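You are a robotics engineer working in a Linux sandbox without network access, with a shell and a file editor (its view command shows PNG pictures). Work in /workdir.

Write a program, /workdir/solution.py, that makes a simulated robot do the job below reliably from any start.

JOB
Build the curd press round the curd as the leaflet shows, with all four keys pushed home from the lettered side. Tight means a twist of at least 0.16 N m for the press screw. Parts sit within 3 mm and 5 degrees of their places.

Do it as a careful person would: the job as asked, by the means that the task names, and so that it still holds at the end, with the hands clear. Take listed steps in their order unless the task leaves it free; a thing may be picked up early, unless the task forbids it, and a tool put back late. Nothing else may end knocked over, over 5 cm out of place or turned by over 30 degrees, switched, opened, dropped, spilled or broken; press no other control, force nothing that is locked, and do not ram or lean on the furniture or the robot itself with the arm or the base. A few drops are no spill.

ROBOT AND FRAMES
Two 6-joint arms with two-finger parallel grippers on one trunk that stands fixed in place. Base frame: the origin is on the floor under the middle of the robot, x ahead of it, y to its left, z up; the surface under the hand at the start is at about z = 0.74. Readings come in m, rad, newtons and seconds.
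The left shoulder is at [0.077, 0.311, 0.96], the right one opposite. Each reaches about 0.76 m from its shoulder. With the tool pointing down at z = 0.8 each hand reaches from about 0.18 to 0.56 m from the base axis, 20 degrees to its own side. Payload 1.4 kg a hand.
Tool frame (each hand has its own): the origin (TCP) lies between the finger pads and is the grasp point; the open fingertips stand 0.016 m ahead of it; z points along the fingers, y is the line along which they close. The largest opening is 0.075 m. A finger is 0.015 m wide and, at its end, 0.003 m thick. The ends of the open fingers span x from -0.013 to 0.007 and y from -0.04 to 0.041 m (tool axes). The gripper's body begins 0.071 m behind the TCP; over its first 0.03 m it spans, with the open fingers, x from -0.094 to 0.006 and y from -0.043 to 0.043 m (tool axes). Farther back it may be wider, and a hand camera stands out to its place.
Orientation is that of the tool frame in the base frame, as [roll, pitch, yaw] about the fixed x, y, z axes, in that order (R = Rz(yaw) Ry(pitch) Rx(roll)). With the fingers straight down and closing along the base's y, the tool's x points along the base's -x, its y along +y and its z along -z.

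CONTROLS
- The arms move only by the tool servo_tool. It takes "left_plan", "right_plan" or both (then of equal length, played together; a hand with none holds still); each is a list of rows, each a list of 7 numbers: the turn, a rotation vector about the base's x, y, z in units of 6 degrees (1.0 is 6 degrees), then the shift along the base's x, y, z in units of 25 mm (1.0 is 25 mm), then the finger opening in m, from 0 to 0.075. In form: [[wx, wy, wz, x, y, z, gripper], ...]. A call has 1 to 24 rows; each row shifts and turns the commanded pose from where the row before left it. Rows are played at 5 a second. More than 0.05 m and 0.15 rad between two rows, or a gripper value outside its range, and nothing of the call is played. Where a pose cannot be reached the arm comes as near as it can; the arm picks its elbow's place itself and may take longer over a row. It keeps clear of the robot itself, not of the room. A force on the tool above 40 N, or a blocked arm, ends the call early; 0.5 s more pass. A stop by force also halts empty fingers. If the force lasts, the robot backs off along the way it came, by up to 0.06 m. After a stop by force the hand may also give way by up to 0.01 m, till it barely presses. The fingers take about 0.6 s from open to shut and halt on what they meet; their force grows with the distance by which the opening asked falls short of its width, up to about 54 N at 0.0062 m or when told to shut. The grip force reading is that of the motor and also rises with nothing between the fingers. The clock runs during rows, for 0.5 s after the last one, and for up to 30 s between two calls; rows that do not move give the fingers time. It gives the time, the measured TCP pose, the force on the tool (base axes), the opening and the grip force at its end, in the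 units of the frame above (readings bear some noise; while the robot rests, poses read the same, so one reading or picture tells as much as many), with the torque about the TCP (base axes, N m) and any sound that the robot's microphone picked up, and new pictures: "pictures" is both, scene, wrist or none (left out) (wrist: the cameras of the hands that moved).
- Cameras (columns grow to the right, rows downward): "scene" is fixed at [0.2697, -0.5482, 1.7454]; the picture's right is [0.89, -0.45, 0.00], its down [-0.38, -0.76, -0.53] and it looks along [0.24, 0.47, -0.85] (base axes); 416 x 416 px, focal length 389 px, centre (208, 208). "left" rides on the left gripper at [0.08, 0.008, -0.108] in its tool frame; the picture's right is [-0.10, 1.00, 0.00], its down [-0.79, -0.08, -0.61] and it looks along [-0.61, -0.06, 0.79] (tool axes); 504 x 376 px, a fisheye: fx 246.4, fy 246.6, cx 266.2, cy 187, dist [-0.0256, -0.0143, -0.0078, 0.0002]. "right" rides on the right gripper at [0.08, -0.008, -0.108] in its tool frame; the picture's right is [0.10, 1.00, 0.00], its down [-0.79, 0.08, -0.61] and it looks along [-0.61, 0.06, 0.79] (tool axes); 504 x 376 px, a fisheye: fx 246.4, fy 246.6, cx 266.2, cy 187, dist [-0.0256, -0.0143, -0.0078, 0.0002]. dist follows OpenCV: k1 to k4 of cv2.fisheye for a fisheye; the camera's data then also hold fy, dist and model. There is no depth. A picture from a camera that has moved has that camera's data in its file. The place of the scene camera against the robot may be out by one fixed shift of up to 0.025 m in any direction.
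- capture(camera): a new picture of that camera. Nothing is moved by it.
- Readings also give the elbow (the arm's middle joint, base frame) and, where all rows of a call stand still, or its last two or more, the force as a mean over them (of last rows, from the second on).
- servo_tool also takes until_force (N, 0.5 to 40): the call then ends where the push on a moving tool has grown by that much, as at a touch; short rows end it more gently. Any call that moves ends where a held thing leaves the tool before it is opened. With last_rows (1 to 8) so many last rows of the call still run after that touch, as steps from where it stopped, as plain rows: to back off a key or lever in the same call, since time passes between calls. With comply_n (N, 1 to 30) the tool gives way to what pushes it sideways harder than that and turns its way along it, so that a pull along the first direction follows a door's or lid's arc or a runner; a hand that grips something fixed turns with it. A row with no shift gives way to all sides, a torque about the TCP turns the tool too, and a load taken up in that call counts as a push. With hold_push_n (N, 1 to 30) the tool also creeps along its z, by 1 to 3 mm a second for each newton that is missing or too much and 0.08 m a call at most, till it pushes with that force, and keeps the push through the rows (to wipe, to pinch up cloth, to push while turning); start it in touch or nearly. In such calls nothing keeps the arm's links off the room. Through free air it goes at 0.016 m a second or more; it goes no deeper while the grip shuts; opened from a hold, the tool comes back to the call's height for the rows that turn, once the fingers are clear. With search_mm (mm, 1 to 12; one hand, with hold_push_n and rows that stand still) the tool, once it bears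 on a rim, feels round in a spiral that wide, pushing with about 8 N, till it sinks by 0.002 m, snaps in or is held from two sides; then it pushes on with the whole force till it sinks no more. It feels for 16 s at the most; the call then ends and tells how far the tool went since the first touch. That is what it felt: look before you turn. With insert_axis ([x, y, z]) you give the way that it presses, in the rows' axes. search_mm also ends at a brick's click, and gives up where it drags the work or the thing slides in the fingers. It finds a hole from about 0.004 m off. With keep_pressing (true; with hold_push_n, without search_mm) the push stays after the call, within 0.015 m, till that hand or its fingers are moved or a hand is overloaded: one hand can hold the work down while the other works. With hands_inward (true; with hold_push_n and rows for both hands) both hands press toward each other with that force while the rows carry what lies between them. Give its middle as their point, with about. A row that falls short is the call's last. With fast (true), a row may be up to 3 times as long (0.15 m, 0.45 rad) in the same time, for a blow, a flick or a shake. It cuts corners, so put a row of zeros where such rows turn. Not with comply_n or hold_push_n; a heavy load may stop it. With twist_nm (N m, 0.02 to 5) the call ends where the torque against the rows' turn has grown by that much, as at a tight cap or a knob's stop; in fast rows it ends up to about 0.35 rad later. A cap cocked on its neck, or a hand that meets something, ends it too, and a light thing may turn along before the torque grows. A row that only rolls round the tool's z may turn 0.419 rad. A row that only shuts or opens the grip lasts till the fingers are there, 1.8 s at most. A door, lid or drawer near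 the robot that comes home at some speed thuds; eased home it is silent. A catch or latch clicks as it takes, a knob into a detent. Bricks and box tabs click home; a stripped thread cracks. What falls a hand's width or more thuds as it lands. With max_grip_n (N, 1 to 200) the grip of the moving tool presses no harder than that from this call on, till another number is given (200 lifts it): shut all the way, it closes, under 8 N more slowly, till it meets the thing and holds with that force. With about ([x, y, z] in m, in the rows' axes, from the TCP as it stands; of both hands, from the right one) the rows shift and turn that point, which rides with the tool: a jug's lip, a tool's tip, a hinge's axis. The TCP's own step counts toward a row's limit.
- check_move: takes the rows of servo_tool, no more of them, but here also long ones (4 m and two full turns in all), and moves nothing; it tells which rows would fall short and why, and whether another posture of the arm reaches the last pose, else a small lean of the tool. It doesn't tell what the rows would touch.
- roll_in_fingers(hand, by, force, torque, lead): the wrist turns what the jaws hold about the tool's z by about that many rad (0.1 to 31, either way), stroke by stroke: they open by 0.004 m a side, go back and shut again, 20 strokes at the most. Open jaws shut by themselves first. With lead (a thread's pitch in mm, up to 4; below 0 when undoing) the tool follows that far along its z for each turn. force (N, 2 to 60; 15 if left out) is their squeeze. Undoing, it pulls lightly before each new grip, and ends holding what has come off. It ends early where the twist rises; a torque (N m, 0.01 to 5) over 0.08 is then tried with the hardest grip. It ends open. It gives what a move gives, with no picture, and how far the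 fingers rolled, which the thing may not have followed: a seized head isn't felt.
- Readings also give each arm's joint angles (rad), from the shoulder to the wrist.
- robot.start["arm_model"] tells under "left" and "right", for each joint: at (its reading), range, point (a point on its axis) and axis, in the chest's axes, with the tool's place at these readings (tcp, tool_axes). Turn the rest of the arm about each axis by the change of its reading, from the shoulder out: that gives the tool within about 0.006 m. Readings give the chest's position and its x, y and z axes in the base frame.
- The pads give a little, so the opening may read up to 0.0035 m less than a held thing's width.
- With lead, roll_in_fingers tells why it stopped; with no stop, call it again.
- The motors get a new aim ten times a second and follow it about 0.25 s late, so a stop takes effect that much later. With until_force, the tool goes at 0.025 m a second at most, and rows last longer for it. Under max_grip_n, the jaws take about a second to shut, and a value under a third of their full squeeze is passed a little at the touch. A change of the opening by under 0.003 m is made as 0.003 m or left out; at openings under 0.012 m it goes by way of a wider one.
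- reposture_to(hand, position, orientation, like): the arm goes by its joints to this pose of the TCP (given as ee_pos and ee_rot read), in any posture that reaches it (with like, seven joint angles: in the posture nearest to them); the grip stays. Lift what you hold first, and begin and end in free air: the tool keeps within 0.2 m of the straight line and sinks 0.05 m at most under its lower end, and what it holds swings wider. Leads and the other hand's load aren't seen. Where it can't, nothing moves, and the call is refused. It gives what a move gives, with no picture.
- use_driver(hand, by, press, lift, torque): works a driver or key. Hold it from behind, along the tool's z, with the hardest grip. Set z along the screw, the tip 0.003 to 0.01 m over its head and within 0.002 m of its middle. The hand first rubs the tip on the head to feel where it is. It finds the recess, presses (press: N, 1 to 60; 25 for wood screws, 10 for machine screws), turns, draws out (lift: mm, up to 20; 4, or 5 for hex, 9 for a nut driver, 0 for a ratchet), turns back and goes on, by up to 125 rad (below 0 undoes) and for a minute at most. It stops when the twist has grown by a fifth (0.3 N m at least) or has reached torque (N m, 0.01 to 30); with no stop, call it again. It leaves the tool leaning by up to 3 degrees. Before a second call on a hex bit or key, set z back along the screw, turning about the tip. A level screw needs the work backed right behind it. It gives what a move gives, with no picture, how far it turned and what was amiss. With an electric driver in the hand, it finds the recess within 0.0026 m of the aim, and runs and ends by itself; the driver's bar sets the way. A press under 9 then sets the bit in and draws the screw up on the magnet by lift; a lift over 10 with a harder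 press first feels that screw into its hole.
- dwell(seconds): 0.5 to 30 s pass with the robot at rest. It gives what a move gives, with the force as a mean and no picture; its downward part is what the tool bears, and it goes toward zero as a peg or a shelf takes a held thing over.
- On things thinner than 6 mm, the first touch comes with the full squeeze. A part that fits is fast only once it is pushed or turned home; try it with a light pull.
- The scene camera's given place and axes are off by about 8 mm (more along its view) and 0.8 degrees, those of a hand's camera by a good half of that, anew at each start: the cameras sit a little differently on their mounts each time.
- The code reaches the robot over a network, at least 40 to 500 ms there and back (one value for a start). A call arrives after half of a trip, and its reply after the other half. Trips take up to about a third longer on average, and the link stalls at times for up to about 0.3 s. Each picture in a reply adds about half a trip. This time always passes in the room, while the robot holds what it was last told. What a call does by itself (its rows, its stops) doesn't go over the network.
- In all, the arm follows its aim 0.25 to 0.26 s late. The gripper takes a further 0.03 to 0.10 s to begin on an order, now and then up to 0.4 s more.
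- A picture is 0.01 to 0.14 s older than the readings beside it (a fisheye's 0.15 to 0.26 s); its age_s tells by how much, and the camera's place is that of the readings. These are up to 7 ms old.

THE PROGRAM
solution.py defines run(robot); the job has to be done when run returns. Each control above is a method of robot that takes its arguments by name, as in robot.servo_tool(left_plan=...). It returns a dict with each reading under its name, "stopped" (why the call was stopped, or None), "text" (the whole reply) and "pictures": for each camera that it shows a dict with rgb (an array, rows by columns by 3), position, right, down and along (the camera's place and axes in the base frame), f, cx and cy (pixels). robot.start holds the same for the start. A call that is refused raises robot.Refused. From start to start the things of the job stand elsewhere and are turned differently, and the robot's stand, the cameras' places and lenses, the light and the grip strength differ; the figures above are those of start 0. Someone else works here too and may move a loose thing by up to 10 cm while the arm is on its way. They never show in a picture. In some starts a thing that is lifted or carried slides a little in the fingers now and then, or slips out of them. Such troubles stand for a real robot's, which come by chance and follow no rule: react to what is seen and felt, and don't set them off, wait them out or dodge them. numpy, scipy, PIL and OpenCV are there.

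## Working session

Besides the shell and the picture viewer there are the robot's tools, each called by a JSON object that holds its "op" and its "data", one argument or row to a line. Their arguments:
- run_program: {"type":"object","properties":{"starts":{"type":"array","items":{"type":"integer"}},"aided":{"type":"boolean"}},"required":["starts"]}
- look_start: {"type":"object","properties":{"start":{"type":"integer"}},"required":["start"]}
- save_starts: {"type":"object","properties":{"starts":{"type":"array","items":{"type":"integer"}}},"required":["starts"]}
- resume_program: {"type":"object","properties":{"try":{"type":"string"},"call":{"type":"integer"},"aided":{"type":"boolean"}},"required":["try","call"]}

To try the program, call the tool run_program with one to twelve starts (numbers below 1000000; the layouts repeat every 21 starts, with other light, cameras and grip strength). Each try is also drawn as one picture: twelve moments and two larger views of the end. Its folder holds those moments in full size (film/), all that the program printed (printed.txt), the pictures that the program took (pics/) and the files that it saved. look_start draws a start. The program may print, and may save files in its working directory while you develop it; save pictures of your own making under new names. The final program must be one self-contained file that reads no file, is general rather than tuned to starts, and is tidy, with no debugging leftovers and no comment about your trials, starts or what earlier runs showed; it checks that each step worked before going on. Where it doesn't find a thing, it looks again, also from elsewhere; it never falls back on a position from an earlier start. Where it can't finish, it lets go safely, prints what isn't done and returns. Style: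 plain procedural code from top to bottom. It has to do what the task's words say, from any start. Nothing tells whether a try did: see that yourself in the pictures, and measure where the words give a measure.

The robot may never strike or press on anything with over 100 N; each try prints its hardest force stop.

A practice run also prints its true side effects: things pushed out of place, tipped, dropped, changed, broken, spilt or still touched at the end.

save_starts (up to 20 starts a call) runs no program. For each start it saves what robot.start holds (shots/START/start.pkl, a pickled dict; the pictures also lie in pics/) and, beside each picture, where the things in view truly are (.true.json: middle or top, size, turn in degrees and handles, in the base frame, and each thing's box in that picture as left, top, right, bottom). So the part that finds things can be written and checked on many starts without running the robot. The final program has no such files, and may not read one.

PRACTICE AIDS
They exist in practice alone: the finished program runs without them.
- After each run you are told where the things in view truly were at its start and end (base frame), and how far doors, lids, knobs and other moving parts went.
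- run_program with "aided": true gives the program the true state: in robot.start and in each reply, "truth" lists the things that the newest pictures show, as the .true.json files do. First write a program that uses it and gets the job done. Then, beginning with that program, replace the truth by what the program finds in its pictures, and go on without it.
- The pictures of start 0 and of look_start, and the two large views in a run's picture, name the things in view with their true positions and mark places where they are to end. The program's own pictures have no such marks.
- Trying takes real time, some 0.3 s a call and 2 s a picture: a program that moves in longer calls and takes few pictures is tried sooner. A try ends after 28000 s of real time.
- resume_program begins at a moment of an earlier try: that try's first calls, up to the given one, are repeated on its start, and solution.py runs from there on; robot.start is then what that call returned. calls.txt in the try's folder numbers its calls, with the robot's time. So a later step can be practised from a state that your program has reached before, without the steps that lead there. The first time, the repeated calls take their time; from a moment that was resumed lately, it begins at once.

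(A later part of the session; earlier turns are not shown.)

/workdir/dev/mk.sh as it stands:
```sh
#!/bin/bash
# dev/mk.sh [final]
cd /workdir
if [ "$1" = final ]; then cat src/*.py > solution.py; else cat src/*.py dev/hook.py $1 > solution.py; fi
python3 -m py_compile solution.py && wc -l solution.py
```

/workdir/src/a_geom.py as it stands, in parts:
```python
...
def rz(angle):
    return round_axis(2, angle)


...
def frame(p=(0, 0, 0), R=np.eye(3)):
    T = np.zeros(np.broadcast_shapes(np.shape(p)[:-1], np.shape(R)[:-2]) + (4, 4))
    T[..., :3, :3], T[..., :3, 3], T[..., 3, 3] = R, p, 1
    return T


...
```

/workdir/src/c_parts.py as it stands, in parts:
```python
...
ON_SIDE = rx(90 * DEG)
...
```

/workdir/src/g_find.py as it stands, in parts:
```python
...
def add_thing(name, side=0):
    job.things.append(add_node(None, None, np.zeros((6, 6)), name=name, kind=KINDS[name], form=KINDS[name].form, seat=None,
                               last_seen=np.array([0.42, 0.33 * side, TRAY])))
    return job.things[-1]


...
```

```bash
cd /workdir && cat src/k_skills.py src/l_screw.py src/m_job.py
```

```text
# ---------------------------------------------------------------- taking and putting

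TRIES = 10
GRIP_FORCES = {"curd": 3.5}
SQUASHES = {"curd": 10 * MM}
PUSHES = {"curd": 0.5, "base": 1.0, "long key": 8.0, "short key": 8.0}


def lose(thing, why):
    thing.last_seen = carry(pose_of(thing), middle_of(thing.form))
    thing.parent = thing.local = thing.seat = None
    raise Trouble(why)


def way_out(arm, T, width, thing):
    marks = rate_visit(arm, T[None], np.array([width]), obstacles(thing), np.zeros(1))[:, 0]
    return ways_out(T)[marks.argmax()]


def take(arm, thing, grasp):
    """Close the hand on a thing, looking at it twice on the way."""
    tool, width = grasp.tool[0], grasp.width[0]
    planned = pose_of(thing) @ tool
    way = way_out(arm, planned, width, thing)
    make_way(arm, reachable(arm, planned)[None])
    travel(arm, shifted(planned, 45 * MM * way), opening_for(width))
    if thing.seat is None:
        loosen(thing, spread([0.3, 0.3, 1], [1, 1, 0.3]))
    for back, move in ((18 * MM, glide), (0, land)):
        if not look(arm, thing):
            glide(arm, shifted(planned, 45 * MM * way))
            lose(thing, f"the {thing.name} is not where it was")
        if norm(gap(planned, pose_of(thing) @ tool) * [0.05, 0.05, 0.05, 1, 1, 1]) > 12 * MM:
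            raise Trouble(f"the {thing.name} lies otherwise than was thought")
        move(arm, shifted(pose_of(thing) @ tool, back * way))
    set_fingers(arm, 0, max_grip_n=GRIP_FORCES.get(thing.name, 200))
    if not -SQUASHES.get(thing.name, 4.5 * MM) < arm.width - width < 2.5 * MM:
        set_fingers(arm, opening_for(width))
        glide(arm, shifted(planned, 45 * MM * way))
        lose(thing, f"the fingers missed the {thing.name}")
    error = gap(np.eye(4), inv(pose_of(arm)) @ pose_of(thing) @ tool)
    attach(thing, arm, nudged(np.eye(4), error * [0, 1, 0, 1, 0, 1]) @ inv(grasp.gripped[0]), np.zeros((6, 6)))
    loosen(thing, slide_of(thing, [0.7, 2, 0.7], [1.5, 0.4, 1.5]))
    if thing.name == "follower":
        loosen(thing, spread([0, 0, 3], 0, thing.local))
    arm.held, arm.grip_width = thing, width


def lift(arm):
    """Draw the held thing out of its seat or up from where it lies."""
    thing = arm.held
    seat, thing.seat = thing.seat, None
    out = -seat_way(seat) * max(seat.depth - misfit(thing, seat)[0] + 10 * MM, 25 * MM) if seat else 25 * MM * Z
    glide(arm, shifted(pose_of(arm), out))
    inspect(arm, thing, None)


def inspect(arm, thing, seat):
    """Look at a part, and with both cameras if it has to fit a seat on another; whether it showed."""
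    if arm.held is thing:
        if arm.width < 0.55 * arm.grip_width:
            arm.held = None
            lose(thing, f"the {thing.name} slipped out of the fingers")
        loosen(thing, slide_of(thing, [0.03, 0.4, 0.03], [0.3, 0.02, 0.3]))
    if seat is None or seat.on is None:
        return bool(look(arm, thing))
    built = [part for part in known_things() if part is not thing and (part is seat.on or part.seat and part.seat.final)]
    return thing in look(arm, *built, thing) + look(other_arm(arm), *built, thing)


def station_watcher(arm, seat):
    """Bring the other hand's camera to where it sees the held part go in, from a different side."""
    thing, watcher = arm.held, other_arm(arm)
    inward = (thing.form.points - seat.foot) @ (seat.local[:3, :3].T @ seat.way)
    showing = min(0, misfit(thing, seat)[0] - seat.depth)
    rim = thing.form.points[(inward < showing + 1 * MM) & (inward > showing - 20 * MM)]
    points = carry(pose_of(thing), rim[::max(1, len(rim) // 24)])
    own = unit(pose_of(arm.camera)[:3, 3] - points.mean(0))
    home = seat_pose(seat) @ inv(thing.local)
    postures = [arm.q, posture(arm, home), posture(arm, shifted(home, 45 * MM * way_out(arm, home, arm.width, thing)))]
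    screens = [part for q in postures if np.isfinite(q).all() for part in arm_solids(arm, q, opening_for(arm.width))]
    _, T = best_view(watcher, points, lambda ways: 1.5 * (ways @ own) ** 2 + np.abs(ways[:, 2] - 0.55), screens)
    if T is not None and route(watcher, posture(watcher, T), WIDE) is not None:
        travel(watcher, T, WIDE, insist=False)


def bear(arm, point, *stages):
    """Move the held part through stages, each a pose for it, a force that it exerts at a point and a number of rows."""
    point = carry(arm.held.local, point)
    postures, efforts = [arm.q], [arm.command - arm.slack * JOINT_STICKING - arm.q]
    for T, force, rows in stages:
        q = reachable(arm, T @ inv(arm.held.local))
        postures.extend(np.linspace(postures[-1], q, rows + 1)[1:])
        efforts.extend(np.linspace(efforts[-1], give(arm, q, force, point) + burden(arm, q), rows + 1)[1:])
    drive(arm, np.array(postures), np.array(efforts))


def enter(arm, seat):
    """Set the part's toe into the mouth of its seat, slide it into the corner and right it there; whether the corner caught it."""
    thing, way, shove = arm.held, seat_way(seat), pose_of(seat.on)[:3, :3] @ seat.shove
    bear(arm, seat.toe, (entry_pose(seat, 2 * MM, 1, 1), 1.0 * way, 5))
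    deep = sunk(thing, seat, seat.toe)
    bear(arm, seat.toe, (entry_pose(seat, deep, 0, 1), 1.3 * way + shove, 7))
    if np.max((carry(pose_of(thing), seat.toe) - carry(seat_pose(seat), seat.toe)) @ pose_of(seat.on)[:3, :3] * np.sign(seat.shove)) > 3.5 * MM:
        return False
    deep = sunk(thing, seat, seat.toe)
    bear(arm, seat.foot, (entry_pose(seat, deep + 0.5 * MM), 2.5 * way + shove, 7), (entry_pose(seat, min(seat.depth, deep + 4 * MM)), 2.5 * way, 5))
    return True


def push(arm, seat):
    """Push the held part along its seat till it is home, rocking it where it sticks."""
    thing, way, stalls = arm.held, seat_way(seat), 0
    short = misfit(thing, seat)[0]
    while short > 1.5 * MM and stalls < 3:
        ahead = entry_pose(seat, min(seat.depth, seat.depth - short + (20 if engaged(thing, seat) else 10) * MM))
        foot = carry(ahead, seat.foot)
        rocks = [(pivot(foot, pose_of(seat.on)[:3, :3] @ np.roll(seat.way, k) * s * 1.5 * DEG) @ ahead, 2 * stalls * way, 2)
                 for s in BOTH for k in (1, 2) if stalls]
        bear(arm, seat.foot, *rocks, (ahead, 2 * stalls * way, 5))
        short, before = misfit(thing, seat)[0], short
        stalls += short > before - 3 * MM
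        if stalls and short > seat.depth - 2 * MM:
            return
    if seat.final or seat.way[2]:
        bear(arm, seat.foot, (seat_pose(seat), PUSHES.get(thing.name, 3.0) * way, 4))


def fits(thing, seat):
    _, beside, angle = misfit(thing, seat)
    if seat.on is None:
        return beside < 15 * MM and angle < 7 * DEG
    short = seat.depth - sunk(thing, seat, seat.sole).min()
    return short < (2.2 if seat.final else 10) * MM and beside < 2.2 * MM and angle < 3.5 * DEG


def release(arm, seat):
    """Open the hand and draw it back."""
    thing, width = arm.held, arm.grip_width
    way = way_out(arm, pose_of(arm), width, thing)
    attach(thing, seat.on, inv(pose_of(seat.on)) @ pose_of(thing), spread(1, 1))
    arm.held, thing.seat = None, seat
    if seat.on is None:
        lay(thing, thing.local, 1.5, 1.5)
    set_fingers(arm, opening_for(width))
    glide(arm, shifted(pose_of(arm), 45 * MM * way))


def put(arm, seat):
    """Bring the held part into a seat, let go of it and see that it sits there."""
    thing = arm.held
    inside_already = engaged(thing, seat)
    if not inside_already:
        make_way(arm, reachable(arm, seat_pose(seat) @ inv(thing.local))[None])
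        travel(arm, entry_pose(seat, -15 * MM, 1, 1) @ inv(thing.local))
    if seat.on is not None:
        station_watcher(arm, seat)
    inspect(arm, thing, seat)
    hover = entry_pose(seat, -4 * MM, 1, 1)
    for _ in range(0 if inside_already else 3):
        land(arm, hover @ inv(thing.local))
        if seat.on is None:
            break
        inspect(arm, thing, seat)
        hover = entry_pose(seat, -4 * MM, 1, 1)
        if norm(np.cross(carry(pose_of(thing), seat.toe) - carry(hover, seat.toe), seat_way(seat))) < 1.2 * MM:
            break
    start = sunk(thing, seat, seat.foot)
    if inside_already or not seat.aside.any() or enter(arm, seat):
        push(arm, seat)
    bear(arm, seat.foot, (pose_of(thing), np.zeros(3), 3))
    if seat.on is not None:
        loosen(job.base, spread([0, 0, 0.1], [0.3, 0.3, 0]))
        loosen(thing, slide_of(thing, [0.3, 1.5, 0.3], [0.7, 0.1, 0.7]))
        inspect(arm, thing, seat)
    if not fits(thing, seat):
        glide(arm, entry_pose(seat, start - 3 * MM * (not inside_already)) @ inv(thing.local))
        raise Trouble(f"the {thing.name} did not go home")
    release(arm, seat)
    if not inspect(arm, thing, seat) and seat.on is None:
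        lose(thing, f"the {thing.name} is not where it was put")
    if not fits(thing, seat):
        thing.seat = Node(**{**vars(seat), "final": False})
        raise Trouble(f"the {thing.name} has not stayed in its place")


def install(thing, seats, stops=()):
    """Get a part into one of its seats, whatever it takes: searching, taking it anew, trying again."""
    for _ in range(TRIES):
        try:
            if thing.local is None:
                seek(thing)
                if thing is job.base:
                    find_lettered_side()
            plan = plan_move(thing, seats, stops)
            if plan.arm.held is None:
                take(plan.arm, thing, plan.grasp)
                if not engaged(thing, plan.seat):
                    lift(plan.arm)
                    plan = plan_move(thing, seats, stops)
            put(plan.arm, plan.seat)
            if plan.seat in seats:
                return
        except Trouble as trouble:
            print(f"Trying again: {trouble}")
    raise Trouble(f"the {thing.name} could not be put in its place")


# ---------------------------------------------------------------- turning the screw

HANDLE = 58 * MM * Z
FORK = 16 * MM
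PLAY = 15 * DEG


def fork_pose(screw, R):
    return frame(carry(pose_of(screw), HANDLE), R) @ frame(-PAD_POINT * Z)


def plan_strokes(screw, drop):
    """The arm, and its tool's orientation at the start of a stroke, that leave most room to roll half a turn round the handle."""
    options, solids = [], obstacles(screw)
    for arm, lean, swing in itertools.product(job.arms, range(10, 36, 5), (-20, 0, 20)):
        outward = pose_of(screw)[:3, 3] - pose_of(arm.parent)[:3, 3]
        R = aim(np.arctan2(outward[1], outward[0]) / DEG + swing, lean) @ rz(np.arange(-140, 141, 10) * DEG)
        q = posture(arm, np.array([shifted(fork_pose(screw, R), height * Z) for height in (10 * MM, -drop)]))
        free = leeway(q).min(0)
        marks = np.full(len(R), -np.inf)
        marks[free > 0.02] = np.minimum(free[free > 0.02] / 0.15, 1) + np.minimum(arm_room(arm, q[1, free > 0.02], WIDE, solids) / (5 * MM), 1)
        options += [(marks[k:k + 21].min() - lean / 30, arm, R[k]) for k in range(len(R) - 20)]
    mark, arm, R = max(options, key=lambda option: option[0])
    if not np.isfinite(mark):
        raise Trouble("no hand can turn the screw")
    return arm, R


def handle_roll(screw, R):
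    """The roll from R, within half a turn, at which the fingers lie along the screw's handle."""
    along = R.T @ pose_of(screw)[:3, 0]
    return wrap(np.arctan2(along[1], along[0]) - 80 * DEG, np.pi) + 80 * DEG


def twist_on(arm):
    """The torque about the downward axis that the tool exerts, from how far the joints lag."""
    torques = (arm.command - arm.slack * JOINT_STICKING - arm.q) * JOINT_STIFFNESS
    J = joint_jacobian(arm.side, arm.q)
    basis = J.T @ np.eye(6)[:, 2:] / (JOINT_STIFFNESS * (JOINT_STICKING + 0.002))[:, None]
    return -np.linalg.lstsq(basis, torques / (JOINT_STIFFNESS * (JOINT_STICKING + 0.002)), rcond=None)[0][0]


def roll(arm, screw, R, start, end, opening):
    """Set the fingers and roll the tool about the handle."""
    arm.opening = opening
    angles = np.r_[[start] * 2 * (abs(opening - arm.width) > 5 * MM), np.linspace(start, end, int(abs(end - start) / 0.145) + 2)]
    postures = np.vstack([arm.q, reachable(arm, fork_pose(screw, R @ rz(angles)))])
    drive(arm, postures, 0 * postures)


def tighten(screw, beam):
    def height():
        return (inv(pose_of(job.base)) @ pose_of(screw))[2, 3] - 90 * MM

    arm, R = plan_strokes(screw, height() + 4 * MM)
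    watcher = other_arm(arm)
    start = handle_roll(screw, R)
    T = fork_pose(screw, R @ rz(start))
    travel(arm, shifted(T, 35 * MM * Z), 40 * MM)
    screens = [part for q in posture(arm, fork_pose(screw, R @ rz(np.arange(0, 3.6, 0.5)))) for part in arm_solids(arm, q, WIDE)]
    _, view = best_view(watcher, carry(pose_of(screw), SCREW.points[::20]), lambda ways: 2 * np.abs(ways[:, 2] - 0.3), screens)
    if view is not None:
        travel(watcher, view, WIDE, insist=False)
    inspect(arm, screw, screw.seat)
    start = handle_roll(screw, R)
    land(arm, fork_pose(screw, R @ rz(start)))
    for _ in range(30):
        at = start
        for _ in range(12):
            end = min(at + (np.pi + 2 * PLAY if height() > 3 * MM else 25 * DEG), np.pi + PLAY)
            roll(arm, screw, R, at, end, FORK)
            at, twist = end, twist_on(arm)
            print("twist", round(end / DEG), round(twist, 3), arm.torque, round(arm.width / MM, 1))
            if twist > 0.25 or end > np.pi:
                break
        turned = max(at - PLAY - start, 0)
        screw.local = screw.local @ frame(-turned / (2 * np.pi) * 4 * MM * Z, rz(-turned))
        loosen(screw, spread([0.3, 0.3, 8], [0.2, 0.2, 1]))
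        roll(arm, screw, R, at, at - PLAY, FORK)
        if twist > 0.25:
            break
        roll(arm, screw, R, at - PLAY, 0, WIDE)
        inspect(arm, screw, screw.seat)
        start = handle_roll(screw, R)
        print("height", round(height() / MM, 1), "handle", round(start / DEG))
        if height() < -4 * MM:
            break
        if abs(start) > 8 * DEG:
            roll(arm, screw, R, 0, start, WIDE)
    set_fingers(arm, 40 * MM)
    glide(arm, shifted(pose_of(arm), 30 * MM * Z))


# ---------------------------------------------------------------- the job

HALF_TURNS = [rz(0), rz(np.pi)]
KEY_TURNS = [ry(k * np.pi / 2) for k in range(4)]


def begin(robot):
    job.robot, job.covariance, job.nodes, job.things = robot, np.zeros((0, 0)), [], []
    job.arms = [add_arm(name) for name in HANDS]
    job.trays, job.base = [add_thing(name + " tray") for name in HANDS], add_thing("base")
    take_readings(robot.start)
    for arm in job.arms:
        arm.q_seen, arm.command, arm.opening, arm.slack = arm.q, arm.q, WIDE, np.zeros(6)


def survey():
    """Look over the table with both hands and find the base, the trays and the parts."""
    views = {arm: {} for arm in job.arms}
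    for first, round_ in zip((True, False, False), ((1, 1), (0, 2), (2, 0))):
        for arm, k in zip(job.arms, round_):
            travel(arm, lookouts(arm)[k], WIDE)
            picture = job.robot.capture(camera=arm.name)["pictures"][arm.name]
            if first:
                find_camera(arm, picture)
            take_view(arm, picture)
            views[arm][k] = keep_view(arm)
    if not find(job.base, [views[arm][0] for arm in job.arms], ((0.33, -0.2), (0.66, 0.2)), count=3):
        seek(job.base)
    for arm, tray, names in zip(job.arms, job.trays, (("curd", "plate", "follower", "pad"), ("beam", "screw"))):
        middle, over, far = (views[arm][k] for k in range(3))
        get_bearings(over)
        observe(over, job.base)
        if not find_tray(arm, tray, [over, middle, far]):
            raise Trouble(f"the {tray.name} is nowhere to be seen")
        for name in names:
            find(add_thing(name, arm.side), [middle, over, far], side_region(arm, inner=0.03))


def find_lettered_side():
    """Look at a long side of the base, and turn what is known of it so that its -y is the side with the keyholes."""
    base, votes = job.base, []
    options = []
    for arm, side in itertools.product(job.arms, BOTH):
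        T = pose_of(base)
        holes = carry(T, np.array([[x, 66.5 * side, -18.7] for x in (-100, -90, 90, 100)]) * MM)
        options.append((*best_view(arm, holes, lambda ways: 2.5 - 2.5 * side * ways @ T[:3, 1]), arm))
    for _, T, arm in sorted(options, key=lambda option: option[0]):
        if T is None:
            break
        travel(arm, T, WIDE)
        if not look(arm, base):
            lose(base, "the base is not where it was")
        votes += keyhole_signs(arm.view, base)
        total = sum(vote * weight for vote, weight in votes)
        if abs(total) > max(2.5, 0.6 * sum(weight for _, weight in votes)):
            base.local = base.local @ frame(R=HALF_TURNS[int(total < 0)])
            return
    raise Trouble("the keyholes of the base do not show")


def base_seats():
    """Places on the bare table between the trays where both arms reach the press, its lettered side to the right."""
    x, y, yaw = np.array(list(itertools.product(range(400, 461, 10), range(-100, 101, 5), (-25, -20, -15, -10, -5)))).T
    cost = np.abs(x - 420) / 40 + np.abs(y) / 100 + np.abs(yaw + 15) / 20
    poses = frame(np.column_stack([x * MM, y * MM, np.full(len(x), TABLE + 45 * MM)]), rz(yaw * DEG))
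    rim = carry(poses, BASE.points[BASE.points[:, 2] < -39 * MM][::3])
    for solids, wanted in (([(tray.form, tray.local) for tray in job.trays], 12 * MM), (obstacles(job.base, *job.trays), 30 * MM)):
        room = clearance(rim + 5 * MM * Z, 0, solids, floor=0)
        cost += np.where(room > 5 * MM, np.maximum(1 - room / wanted, 0), np.inf)
    return [seat_for(job.base, None, poses[k, :3, 3] / MM, poses[k, :3, :3], cost=cost[k]) for k in np.argsort(cost)[:3] if np.isfinite(cost[k])]


def parts(name):
    """The parts of a kind, the nearest first."""
    return sorted((thing for thing in job.things if thing.name == name), key=lambda thing: np.inf if thing.local is None else pose_of(thing)[0, 3])


def fit_part(thing, on, place, turns, way, depth, *entry, stops=(), **more):
    install(thing, [seat_for(thing, on, place, R, way, depth, *entry, **more) for R in turns], stops)


def build():
    """The steps of the leaflet; of each pair, the far one goes in first."""
    base = job.base
    (plate,), (curd,), (follower,), (pad,), (beam,), (screw,) = map(parts, ("plate", "curd", "follower", "pad", "beam", "screw"))
    side_boards, end_boards, uprights, long_keys, short_keys = map(parts, ("side board", "end board", "upright", "long key", "short key"))
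    find_lettered_side()
    install(base, base_seats())
    fit_part(plate, base, (0, 0, -3), HALF_TURNS, -Z, 3, (3, 0, 0))
    fit_part(curd, base, (0, 0, 8), HALF_TURNS, -Z, 5)
    for board, side, R in zip(side_boards, BOTH, HALF_TURNS):
        fit_part(board, base, (0, 37.4 * side, -12), [R], -Z, 12, (3, 2.5 * side, 0), slant=4, shove=3)
    for board, end in zip(end_boards, (1, -1)):
        fit_part(board, base, (50 * end, 0, 0), HALF_TURNS, -Z, 62, (2.5 * end, -2.5, 0), shove=2.5)
    fit_part(follower, base, (0, 0, 48), HALF_TURNS, -Z, 14, (3, -3, 0), shove=2.5)
    fit_part(pad, follower, (0, 0, 23), [rz(k * np.pi / 2) for k in range(4)], -Z, 8, follower.local[:3, :3].T.round() @ [2.5, 0, 0], shove=2.5)
    for upright, end in zip(uprights, (1, -1)):
        fit_part(upright, base, (100 * end, 0, -32), HALF_TURNS, -Z, 32, (3, 3, 0), shove=2.5)
    for key, end in zip(long_keys, (1, -1)):
        halfway = [seat_for(key, base, (100 * end, -95, -18.7), R, Y, 58, final=False, cost=0.5) for R in KEY_TURNS]
        fit_part(key, base, (100 * end, -65, -18.7), KEY_TURNS, Y, 88, stops=halfway)
    fit_part(beam, base, (0, 0, 100.5), HALF_TURNS, -Z, 46)
    for key, upright in zip(short_keys, uprights):
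        flip = HALF_TURNS[int(upright.local[0, 0] < 0)]
        fit_part(key, upright, flip @ [0, -20, 159.5], [flip @ R for R in KEY_TURNS], flip.round() @ Y, 31)
    fit_part(screw, beam, (0, 0, 16), [rz(k * np.pi / 4) for k in range(8)], -Z, 6, beam.local[:3, :3].T.round() @ [2, 0, 0], shove=2, final=False)
    tighten(screw, beam)


def run(robot):
    begin(robot)
    try:
        survey()
        build()
    except Trouble as trouble:
        print(f"The press is not finished: {trouble}")
    for arm in job.arms:
        travel(arm, rest_pose(arm), insist=False)
```

```bash
cd /workdir && cat dev/hook.py dev/fake.py dev/truth.py dev/t.py
```

```text
# ================================================================ DEV HOOK
import os, sys, pickle, time, types, glob, traceback, json
np.set_printoptions(precision=2, suppress=True, linewidth=200)
_m = types.ModuleType('solmod'); _m.Node = Node; Node.__module__ = 'solmod'; sys.modules['solmod'] = _m
D = SimpleNamespace(calls=0, t=0.0, log=open('log.txt', 'w', buffering=1), step=0, skip=0, t0=time.time(), start=int(os.getcwd().split('start')[-1]), notes=[])
D.cfg = json.load(open('/workdir/dev/cfg.json'))
os.makedirs('v', exist_ok=True); TRIES = D.cfg.get('tries', 10)
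_STATIC = {**{('kind', n): k for n, k in KINDS.items()}, **{('form', n): k.form for n, k in KINDS.items()}}
def say(*a): print_(f'{D.calls:4d} {D.t:6.1f}', *a, file=D.log)
print_ = print
def print(*a):
    say('PRINT', *a)
    if 'not finished' in str(a[0]): print_(f'[{D.calls}]', *a)
class _P(pickle.Pickler):
    def persistent_id(self, o):
        if o is job.robot or isinstance(o, SimpleNamespace) and hasattr(o, 'slopes'): return ('none', '')
        for k, v in _STATIC.items():
            if o is v: return k
class _U(pickle.Unpickler):
    def persistent_load(self, k): return _STATIC.get(tuple(k))
def checkpoint(tag):
    say('CHECKPOINT', tag)
    with open(f'ck_{D.calls:04d}.pkl', 'wb') as f: _P(f).dump((D.t, D.calls, D.step, vars(job)))
class _R:
    def __init__(s, r): s.r = r; s.start = r.start; s.Refused = r.Refused
    def __getattr__(s, n):
        def f(**k):
            D.calls += 1
            r = getattr(s.r, n)(**k); D.t = r.get('time', D.t); D.last = r
            if r.get('stopped'): say('STOPPED', r['stopped'])
            for line in r.get('text', '').split('\n'):
                if 'sound' in line or 'heard' in line or 'short' in line or 'note' in line: say('TEXT', line)
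            if n == 'capture': D.pic = r['pictures'][k['camera']]
            return r
        return f
_begin, _survey, _install, _parts, _lettered, _follow, _track, _look, _bear, _put, _take, _plan, _find, _setf, _run, _fits = (
    begin, survey, install, parts, find_lettered_side, follow, track, look, bear, put, take, plan_move, find, set_fingers, run, fits)
def begin(robot):
    _begin(_R(robot)); job.memo = {}
    if robot.start['time'] > 0:
        best = None
        for f in sorted(glob.glob(f'/workdir/runs/*_start{D.start}/ck_*.pkl')):
            c = _U(open(f, 'rb')).load()
            if abs(c[0] - robot.start['time']) < 0.06 and np.abs(c[3]['arms'][0].q - job.arms[0].q).max() + np.abs(c[3]['arms'][1].q - job.arms[1].q).max() < 0.004: best = c
        r = job.robot; D.t, D.calls, D.skip, state = best
        vars(job).update(state); job.robot = r; take_readings(robot.start); say('RESUMED')
def survey():
    if not D.skip: _survey()
def parts(name):
    if name not in job.memo: job.memo[name] = _parts(name)
    return job.memo[name]
def find_lettered_side():
    if D.step >= D.skip:
        _lettered(); say('LETTERED yaw', round(yaw_of(job.base.local) / DEG))
def install(thing, seats, stops=()):
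    D.step += 1
    if D.step < D.skip: return
    lo, hi = D.cfg.get('steps', {}).get(str(D.start), [1, 99])
    if D.step > hi: raise Trouble('dev stop')
    if 1 < D.step < lo: return
    say('=====', D.step, thing.name); checkpoint('install'); t = D.t
    try: _install(thing, seats, stops)
    finally: D.notes.append(f'{thing.name[:2]}{D.t - t:.0f}')
def put(arm, seat):
    checkpoint('put'); D.seat = seat; _put(arm, seat)
def plan_move(thing, seats, stops=()):
    P = _plan(thing, seats, stops); T = pose_of(thing) @ P.grasp.tool[0]
    say('plan', thing.name, P.arm.name, round(P.mark, 2), 'direct' if P.seat in seats else 'staging', 'pt', carry(P.grasp.gripped[0], PAD_POINT * Z) / MM,
        'lean', round(np.arccos(-T[2, 2]) / DEG), 'skew', round(norm(gap(P.grasp.tool[0], P.grasp.gripped[0])[:3]) / DEG), 'seat', seat_pose(P.seat)[:3, 3] / MM)
    return P
def follow(arm, path, pace=1.0):
    try: _follow(arm, path, pace)
    finally:
        e = gap(tool_at(arm, path[-1]), tool_at(arm, arm.q))
        say('move', arm.name[0], 'at', pose_of(arm)[:3, 3].round(3) * 1000, 'len', round(norm(gap(*tool_at(arm, path[[0, -1]]))[3:]) / MM), 'err', (e[3:] / MM).round(1), 'w', round(arm.width / MM, 1))
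def set_fingers(arm, opening, **o):
    q = arm.q; _setf(arm, opening, **o); say('fingers', arm.name[0], round(opening / MM, 1), '->', round(arm.width / MM, 1), 'F', D.last[arm.name + '_gripper_force'], 'moved', (gap(tool_at(arm, q), pose_of(arm))[3:] / MM).round(1))
def rel(thing, seat):
    e = gap(seat_pose(seat) @ frame(seat.foot), pose_of(thing) @ frame(seat.foot)); R = pose_of(seat.on)[:3, :3].T
    return f'foot {(R @ e[3:] / MM).round(1)} rot {(R @ e[:3] / DEG).round(1)}'
def bear(arm, point, *stages):
    _bear(arm, point, *stages); seat = D.seat
    toe = pose_of(seat.on)[:3, :3].T @ (carry(pose_of(arm.held), seat.toe) - carry(seat_pose(seat), seat.toe)) / MM
    say('bear', len(stages), rel(arm.held, seat), f'toe {toe.round(1)}' * bool(point is seat.toe), 'F', (pose_of(seat.on)[:3, :3].T @ stages[-1][1]).round(1))
def fits(thing, seat):
    r = _fits(thing, seat); say('fits', r, rel(thing, seat)); return r
def track(view, thing):
    T = inv(pose_of(view.camera)) @ pose_of(thing); f = sighting(view, thing); r = _track(view, thing)
    view.pose = pose_of(view.camera); e = gap(view.pose @ T @ frame(middle_of(thing.form)), pose_of(thing) @ frame(middle_of(thing.form)))
    D.seen.append(f'{thing.name[:6]}{"" if r else "!"} {f.score:.2f}/{f.length:.0f}/{f.strain:.0f} d{norm(e[3:]) / MM:.1f},{norm(e[:3]) / DEG:.1f}')
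    return r
def draw(view, name):
    view.pose = pose_of(view.camera); im = cv2.resize(view.rgb, None, fx=2, fy=2, interpolation=cv2.INTER_CUBIC)
    for t in known_things():
        p, _, _ = outline(view, t.form, pose_of(t), in_the_way(t, view))
        for u, v in ((pixels(view, carry(inv(view.pose) @ pose_of(t), p)) + .5) * 2).astype(int):
            im[v, u] = (255, 0, 255) if t.parent in job.arms else (0, 255, 255)
    cv2.imwrite(f'v/{D.calls:04d}{name}.jpg', im[:620, :, ::-1], [cv2.IMWRITE_JPEG_QUALITY, 92, cv2.IMWRITE_JPEG_SAMPLING_FACTOR, cv2.IMWRITE_JPEG_SAMPLING_FACTOR_444])
def look(arm, *things):
    D.seen = []
    with open(f'v/{D.calls + 1:04d}.pkl', 'wb') as f: _P(f).dump((D.t, D.calls, D.step, {**vars(job), 'covariance': job.covariance.astype(np.float64)}) if D.cfg.get('states') else None)
    r = _look(arm, *things); say('look', arm.name[0], ' | '.join(D.seen)); draw(arm.view, arm.name[0])
    if arm.held is not None: say('   in hand', (arm.held.local[:3, 3] / MM).round(1), (turn_of(arm.held.local[:3, :3] @ D.__dict__.get('R0', np.eye(3)).T) / DEG).round(1))
    return r
def take(arm, thing, grasp):
    D.R0 = inv(grasp.gripped[0])[:3, :3]; _take(arm, thing, grasp)
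def find(thing, views, region, rests=None, count=6):
    r = _find(thing, views, region, rests, count); say('find', thing.name, r, round(thing.mark, 2), r and (carry(pose_of(thing), middle_of(thing.form)) / MM).round()); return r
def run(robot):
    try: _run(robot)
    except Exception:
        say(traceback.format_exc()); print_(traceback.format_exc()[-600:])
    print_(' '.join(D.notes), f'calls {D.calls} t {D.t:.0f} real {time.time() - D.t0:.0f}')
_tighten = tighten
def tighten(screw, beam):
    D.step += 1; say('=====', D.step, 'tighten'); checkpoint('tighten'); _tighten(screw, beam)
# kinematic stand-in for the robot: checks planning and control flow, no pictures
exec(open('/workdir/dev/study.py').read().split('H2=')[0])
class Fake:
    def __init__(s,start):
        s.start=start;s.T={h:read_pose(start,h) for h in HANDS};s.w={h:.075 for h in HANDS};s.t=0;s.calls=0;s.pics=0
    def servo_tool(s,left_plan=None,right_plan=None,**o):
        for h,p in zip(HANDS,(left_plan,right_plan)):
            for r in p or []:
                six=np.array(r[:6])*ROW_UNITS;assert norm(six[:3])<.15 and norm(six[3:])<.05
                s.T[h]=nudged(s.T[h],six);s.w[h]=r[6] if r[6]>0 else s.width;s.t+=.2
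        s.t+=.8;s.calls+=1;r={'stopped':None}
        for h in HANDS:
            r[h+'_ee_pos']=s.T[h][:3,3];r[h+'_ee_rot']=Rotation.from_matrix(s.T[h][:3,:3]).as_euler('xyz');r[h+'_gripper_width']=s.w[h]
            r[h+'_contact_force']=r[h+'_ft_torque']=[0,0,0];r[h+'_joint angles']=None
        return r
JOINT_STICKING=JOINT_STICKING*1e-3;JOINT_STIFFNESS=JOINT_STIFFNESS*1e4
LOG=[]
def look(arm,*things):
    job.robot.pics+=1;return [t for t in things if t.local is not None]
def keyhole_signs(v,b): return [(1,5)]
_take=take
def take(arm,thing,grasp):
    job.robot.width=grasp.width[0];_take(arm,thing,grasp)
_plan=plan_move
def plan_move(thing,seats,stops=()):
    t0=time.time();P=_plan(thing,seats,stops)
    if thing.parent not in job.arms: LOG.append(f"{thing.name[:2]}{P.arm.name[0].upper()}{abs(P.mark):.1f}"+('' if P.seat in seats else '>'))
    return P
_bv=best_view
def best_view(arm,points,slant,screens=()):
    c,T=_bv(arm,points,slant,screens)
    if len(screens): LOG.append(f'w{c:.1f}')
    return c,T
_install=install
def install(thing,seats,stops=()):
    only=os.environ.get('ONLY')
    if only and thing.name not in only.split(','):
        attach(thing,seats[0].on,seats[0].local,np.zeros((6,6)));thing.seat=seats[0];return
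    try: _install(thing,seats,stops)
    except Trouble:
        LOG.append('FAIL');attach(thing,seats[0].on,seats[0].local,np.zeros((6,6)));thing.seat=seats[0]
        for a in job.arms: a.held=None
def print(*a,**k):
    if str(a[0]).startswith('Trying'):
        m='['+a[0][14:]+']'
        if m not in LOG[-3:]: LOG.append(m)
    else: __builtins__.print(*a,**k)
def setup(s,flip=False):
    by=world(s);R=Fake(survey(s)[0]);job.robot=R;job.base=by['base'][0];job.trays.sort(key=lambda t:t.name)
    if flip: job.base.local=job.base.local@frame(R=rz(np.pi))
    for a in job.arms: a.q_seen,a.command,a.opening,a.slack=a.q,a.q,WIDE,np.zeros(6)
    if 'pad' not in by: t=add_thing('pad',1);t.local=frame([.4,.25,.75])
    return R
if __name__=='__main__':
    for s in map(int,sys.argv[1:]):
        t0=time.time();LOG.clear();R=setup(s%100,s>=100)
        build()
        print(s,' '.join(LOG),f'| {R.t:.0f}s {R.calls}c {R.pics}p cpu{time.time()-t0:.0f}',flush=True)
exec(open('/workdir/dev/t.py').read())
FORMS={'press base':BASE,'drain plate':PLATE,'curd block':CURD,'grooved board':SIDE_BOARD,'end board':END_BOARD,'press follower':FOLLOWER,'thrust pad':PAD,'press upright':UPRIGHT,'long key':LONG_KEY,'short key':SHORT_KEY,'press beam':BEAM,'press screw':SCREW}
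def survey(s): return pk(f'/workdir/runs/{"008" if s<10 else "009"}_start{s}/survey.pkl')
def truth_list(S):
    out={}
    for r in S:
        for t in r.get('truth') or []: out[(t['name'],tuple(np.round(t['centre'],2)))]=t
    return list(out.values())
def truth_poses(S):
    L=truth_list(S);out=[]
    ky=[t['yaw'] for t in L if t['name']=='long key'][0]+90
    for t in L:
        n=t['name'];F=FORMS[n];a=t['yaw']*DEG;R=rz(a);mid=(F.low+F.high)/2
        if n=='press base': mid=np.array([0,0,-.0225])
        if n=='end board': R=rz(a+np.pi/2)
        if n in('long key','short key'): R=rz(a)
        if n=='press upright': R=rz(ky*DEG)@rx(np.pi/2)@rz(np.pi/2)
        if n=='thrust pad' and t['tilt']>45: R=rz(a)@rx(np.pi/2)
        if n=='press screw' and t['tilt']>45: continue
        out.append((n,frame(np.array(t['centre'])-R@mid,R),t['tilt']))
    d={n:T for n,T,_ in out}
    g=min([T for n,T,_ in out if n=='grooved board'],key=lambda T:T[0,3]);k=max([T for n,T,_ in out if n=='long key'],key=lambda T:T[1,3])
    Rl=g[:3,:3]@rz(np.pi/2);Rr=rz(ky*DEG);kc=carry(k,[0,.033,0])
    out.append(('left',frame(np.r_[(g[:3,3]-Rl@[.056,.064,0])[:2],.75],Rl),0));out.append(('right',frame(np.r_[(kc-Rr@[-.072,.114,0])[:2],.75],Rr),0))
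    return out
FORMS.update(TRAYS)
def fresh(first):
    job.covariance=np.zeros((0,0));job.nodes=[];job.things=[];job.arms=[add_arm(h) for h in HANDS];take_readings(first)
    for a in job.arms: a.q_seen=a.q
import os;os.environ["OPENBLAS_NUM_THREADS"]="1"
import glob,pickle,json,sys,os,time
from PIL import Image
for _f in sorted(glob.glob('/workdir/src/*.py')): exec(compile(open(_f).read(),_f,'exec'))
np.set_printoptions(precision=3,suppress=True,linewidth=200)
def pk(f): return pickle.load(open(f,'rb'))
def overlay(view,items,s=2,crop=None,others=True):
    im=cv2.resize(view.rgb,None,fx=s,fy=s,interpolation=cv2.INTER_CUBIC)
    cols=[(0,255,255),(255,0,255),(255,255,0),(0,255,0),(255,0,0),(80,80,255)]
    for k,(form,T) in enumerate(items):
        p,t,w=outline(view,form,T,[it for j,it in enumerate(items) if j!=k] if others else ())
        for u,v in (pixels(view,carry(inv(view.pose)@T,p))+.5)*s:
            if 0<=int(v)<im.shape[0] and 0<=int(u)<im.shape[1]:
                im[int(v):int(v)+(2 if s>3 else 1),int(u):int(u)+(2 if s>3 else 1)]=cols[k%6]
    if crop is not None: im=im[max(0,int(crop[1]*s)):int(crop[3]*s),max(0,int(crop[0]*s)):int(crop[2]*s)]
    return im
def around(view,form,T,pad=12):
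    c=np.array(list(itertools.product(*zip(form.low,form.high))))
    uv=pixels(view,carry(inv(view.pose)@T,np.vstack([c,form.points])));return [*(uv.min(0)-pad),*(uv.max(0)+pad)]
def grid(ims,cols,out='/workdir/tmp/a.png',cell=None):
    if cell: ims=[cv2.resize(i,None,fx=min(cell[0]/i.shape[1],cell[1]/i.shape[0])*.999,fy=min(cell[0]/i.shape[1],cell[1]/i.shape[0])*.999,interpolation=cv2.INTER_AREA) for i in ims]
    w=max(i.shape[1] for i in ims);h=max(i.shape[0] for i in ims)
    S_=np.zeros((h*((len(ims)+cols-1)//cols),w*cols,3),np.uint8)
    for k,i in enumerate(ims): S_[k//cols*h:k//cols*h+i.shape[0],k%cols*w:k%cols*w+i.shape[1]]=i
    Image.fromarray(S_).save(out)
def face(view,T,o,a,b,w,h,s=.2):
    U,V=np.meshgrid(np.arange(int(w/s))+.5,np.arange(int(h/s))+.5)
    P=(np.array(o)+U[...,None]*s*np.array(a)+V[...,None]*s*np.array(b))*MM
    return cv2.remap(view.rgb,pixels(view,carry(inv(view.pose)@T,P)).astype(np.float32),None,cv2.INTER_CUBIC)
def read_pose(r,h): return frame(r[h+'_ee_pos'],Rotation.from_euler('xyz',r[h+'_ee_rot']).as_matrix())
def measure(make,par,sig,obs,blurs=(1.5,1.2,1,.8,.7,.7),K=None):
    """obs: list of [view,T,others]; refines par (dict) and poses"""
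    names=list(sig);par={k:x+.0137*(i+1) for i,(k,x) in enumerate(par.items())};p0=dict(par);K=firmness(3,10) if K is None else K
    for blur in blurs:
        F=make(**par);D=[]
        for n in names:
            G=make(**{**par,n:par[n]+.004})
            if G.points.shape!=F.points.shape: G=make(**{**par,n:par[n]-.004});D.append(-(G.points-F.points)/.004)
            else: D.append((G.points-F.points)/.004)
        from scipy.spatial import cKDTree
        tree=cKDTree(F.points)
        H=np.diag([sig[n]**-2. for n in names]);g=-H@np.array([par[n]-p0[n] for n in names]);back=[]
        for o in obs:
            v,T,oth=o
            P,Tn,W=outline(v,F,T,oth);dd,I=tree.query(P);uv,nn,l=drawn(v,T,P,Tn)
            off,m=edge_peaks(v,uv,nn,int(np.ceil(2.5*blur)));sh=m*np.exp(-off**2/2/blur**2);sh/=sh.sum(1,keepdims=True)+.15
            w=W*np.minimum(l,4)/8/.25
            J=jacobian(v,T,P,nn);A=np.column_stack([(J[:,3:]*(d[I]@T[:3,:3].T)).sum(1) for d in D])
            ws=w*sh.sum(1);wr=w*(sh*off).sum(1)
            Hjj=K+J.T@(J*ws[:,None]);Hja=J.T@(A*ws[:,None]);gj=J.T@wr
            S1=np.linalg.solve(Hjj,Hja);s2=np.linalg.solve(Hjj,gj)
            H=H+A.T@(A*ws[:,None])-Hja.T@S1;g=g+A.T@wr-Hja.T@s2;back.append((S1,s2))
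        d=np.linalg.solve(H,g)
        for n,x in zip(names,d): par[n]+=x
        for o,(S1,s2) in zip(obs,back): o[1]=nudged(o[1],s2-S1@d)
    sd=np.sqrt(np.diag(np.linalg.inv(H)))
    print({n:(round(float(par[n]),2),round(float(x),2)) for n,x in zip(names,sd)})
    return par
if os.path.exists('/workdir/tmp/a.png'): os.remove('/workdir/tmp/a.png')
```

```bash
cd /workdir && python3 - <<'E'
s=open('dev/fake.py').read()
s=s.replace("    return R\nif __name__","    if 'screw' not in by: t=add_thing('screw',-1);t.local=frame([.39,-.35,.7615],rz(1.0)@ON_SIDE)\n    return R\nif __name__")
open('dev/fake.py','w').write(s)
E
timeout 560 python3 dev/fake.py 0 2>&1 | tail -30
```

```text
twist 195 -0.386 [0 0 0] 16.0
height 1.9 handle 0
twist 25 -0.534 [0 0 0] 16.0
twist 50 -0.509 [0 0 0] 16.0
twist 75 -0.485 [0 0 0] 16.0
twist 100 -0.454 [0 0 0] 16.0
twist 125 -0.429 [0 0 0] 16.0
twist 150 -0.411 [0 0 0] 16.0
twist 175 -0.397 [0 0 0] 16.0
twist 195 -0.386 [0 0 0] 16.0
height -0.1 handle 0
twist 25 -0.534 [0 0 0] 16.0
twist 50 -0.509 [0 0 0] 16.0
twist 75 -0.485 [0 0 0] 16.0
twist 100 -0.454 [0 0 0] 16.0
twist 125 -0.429 [0 0 0] 16.0
twist 150 -0.411 [0 0 0] 16.0
twist 175 -0.397 [0 0 0] 16.0
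twist 195 -0.386 [0 0 0] 16.0
height -2.1 handle 0
twist 25 -0.533 [0 0 0] 16.0
twist 50 -0.509 [0 0 0] 16.0
twist 75 -0.485 [0 0 0] 16.0
twist 100 -0.454 [0 0 0] 16.0
twist 125 -0.429 [0 0 0] 16.0
twist 150 -0.411 [0 0 0] 16.0
twist 175 -0.397 [0 0 0] 16.0
twist 195 -0.386 [0 0 0] 16.0
height -4.1 handle 0
0 baL0.0 plL0.3 w4.3 cuL0.0 w4.1 siL0.2 w4.4 siL0.3 w4.7 enL0.2 w3.3 enL0.2 w3.3 foL0.0 w3.9 paL0.5 w5.4 upR2.6 w3.8 upR0.3 w3.3 loR0.8> w3.9 loR0.3 w5.3 loR0.8> w3.9 loR0.3 w5.2 beR0.2 w5.1 shR1.0> shR0.5 w3.3 shR0.2 w4.5 scR0.5 w2.6 w5.0 | 1006s 421c 237p cpu65
```

```bash
cd /workdir && echo '{"tries":4,"steps":{"0":[2,9],"1":[2,9],"2":[2,9],"3":[2,9],"4":[10,18],"5":[10,18],"6":[10,18],"7":[10,18]}}' > dev/cfg.json && dev/mk.sh
```

```text
2187 solution.py
```

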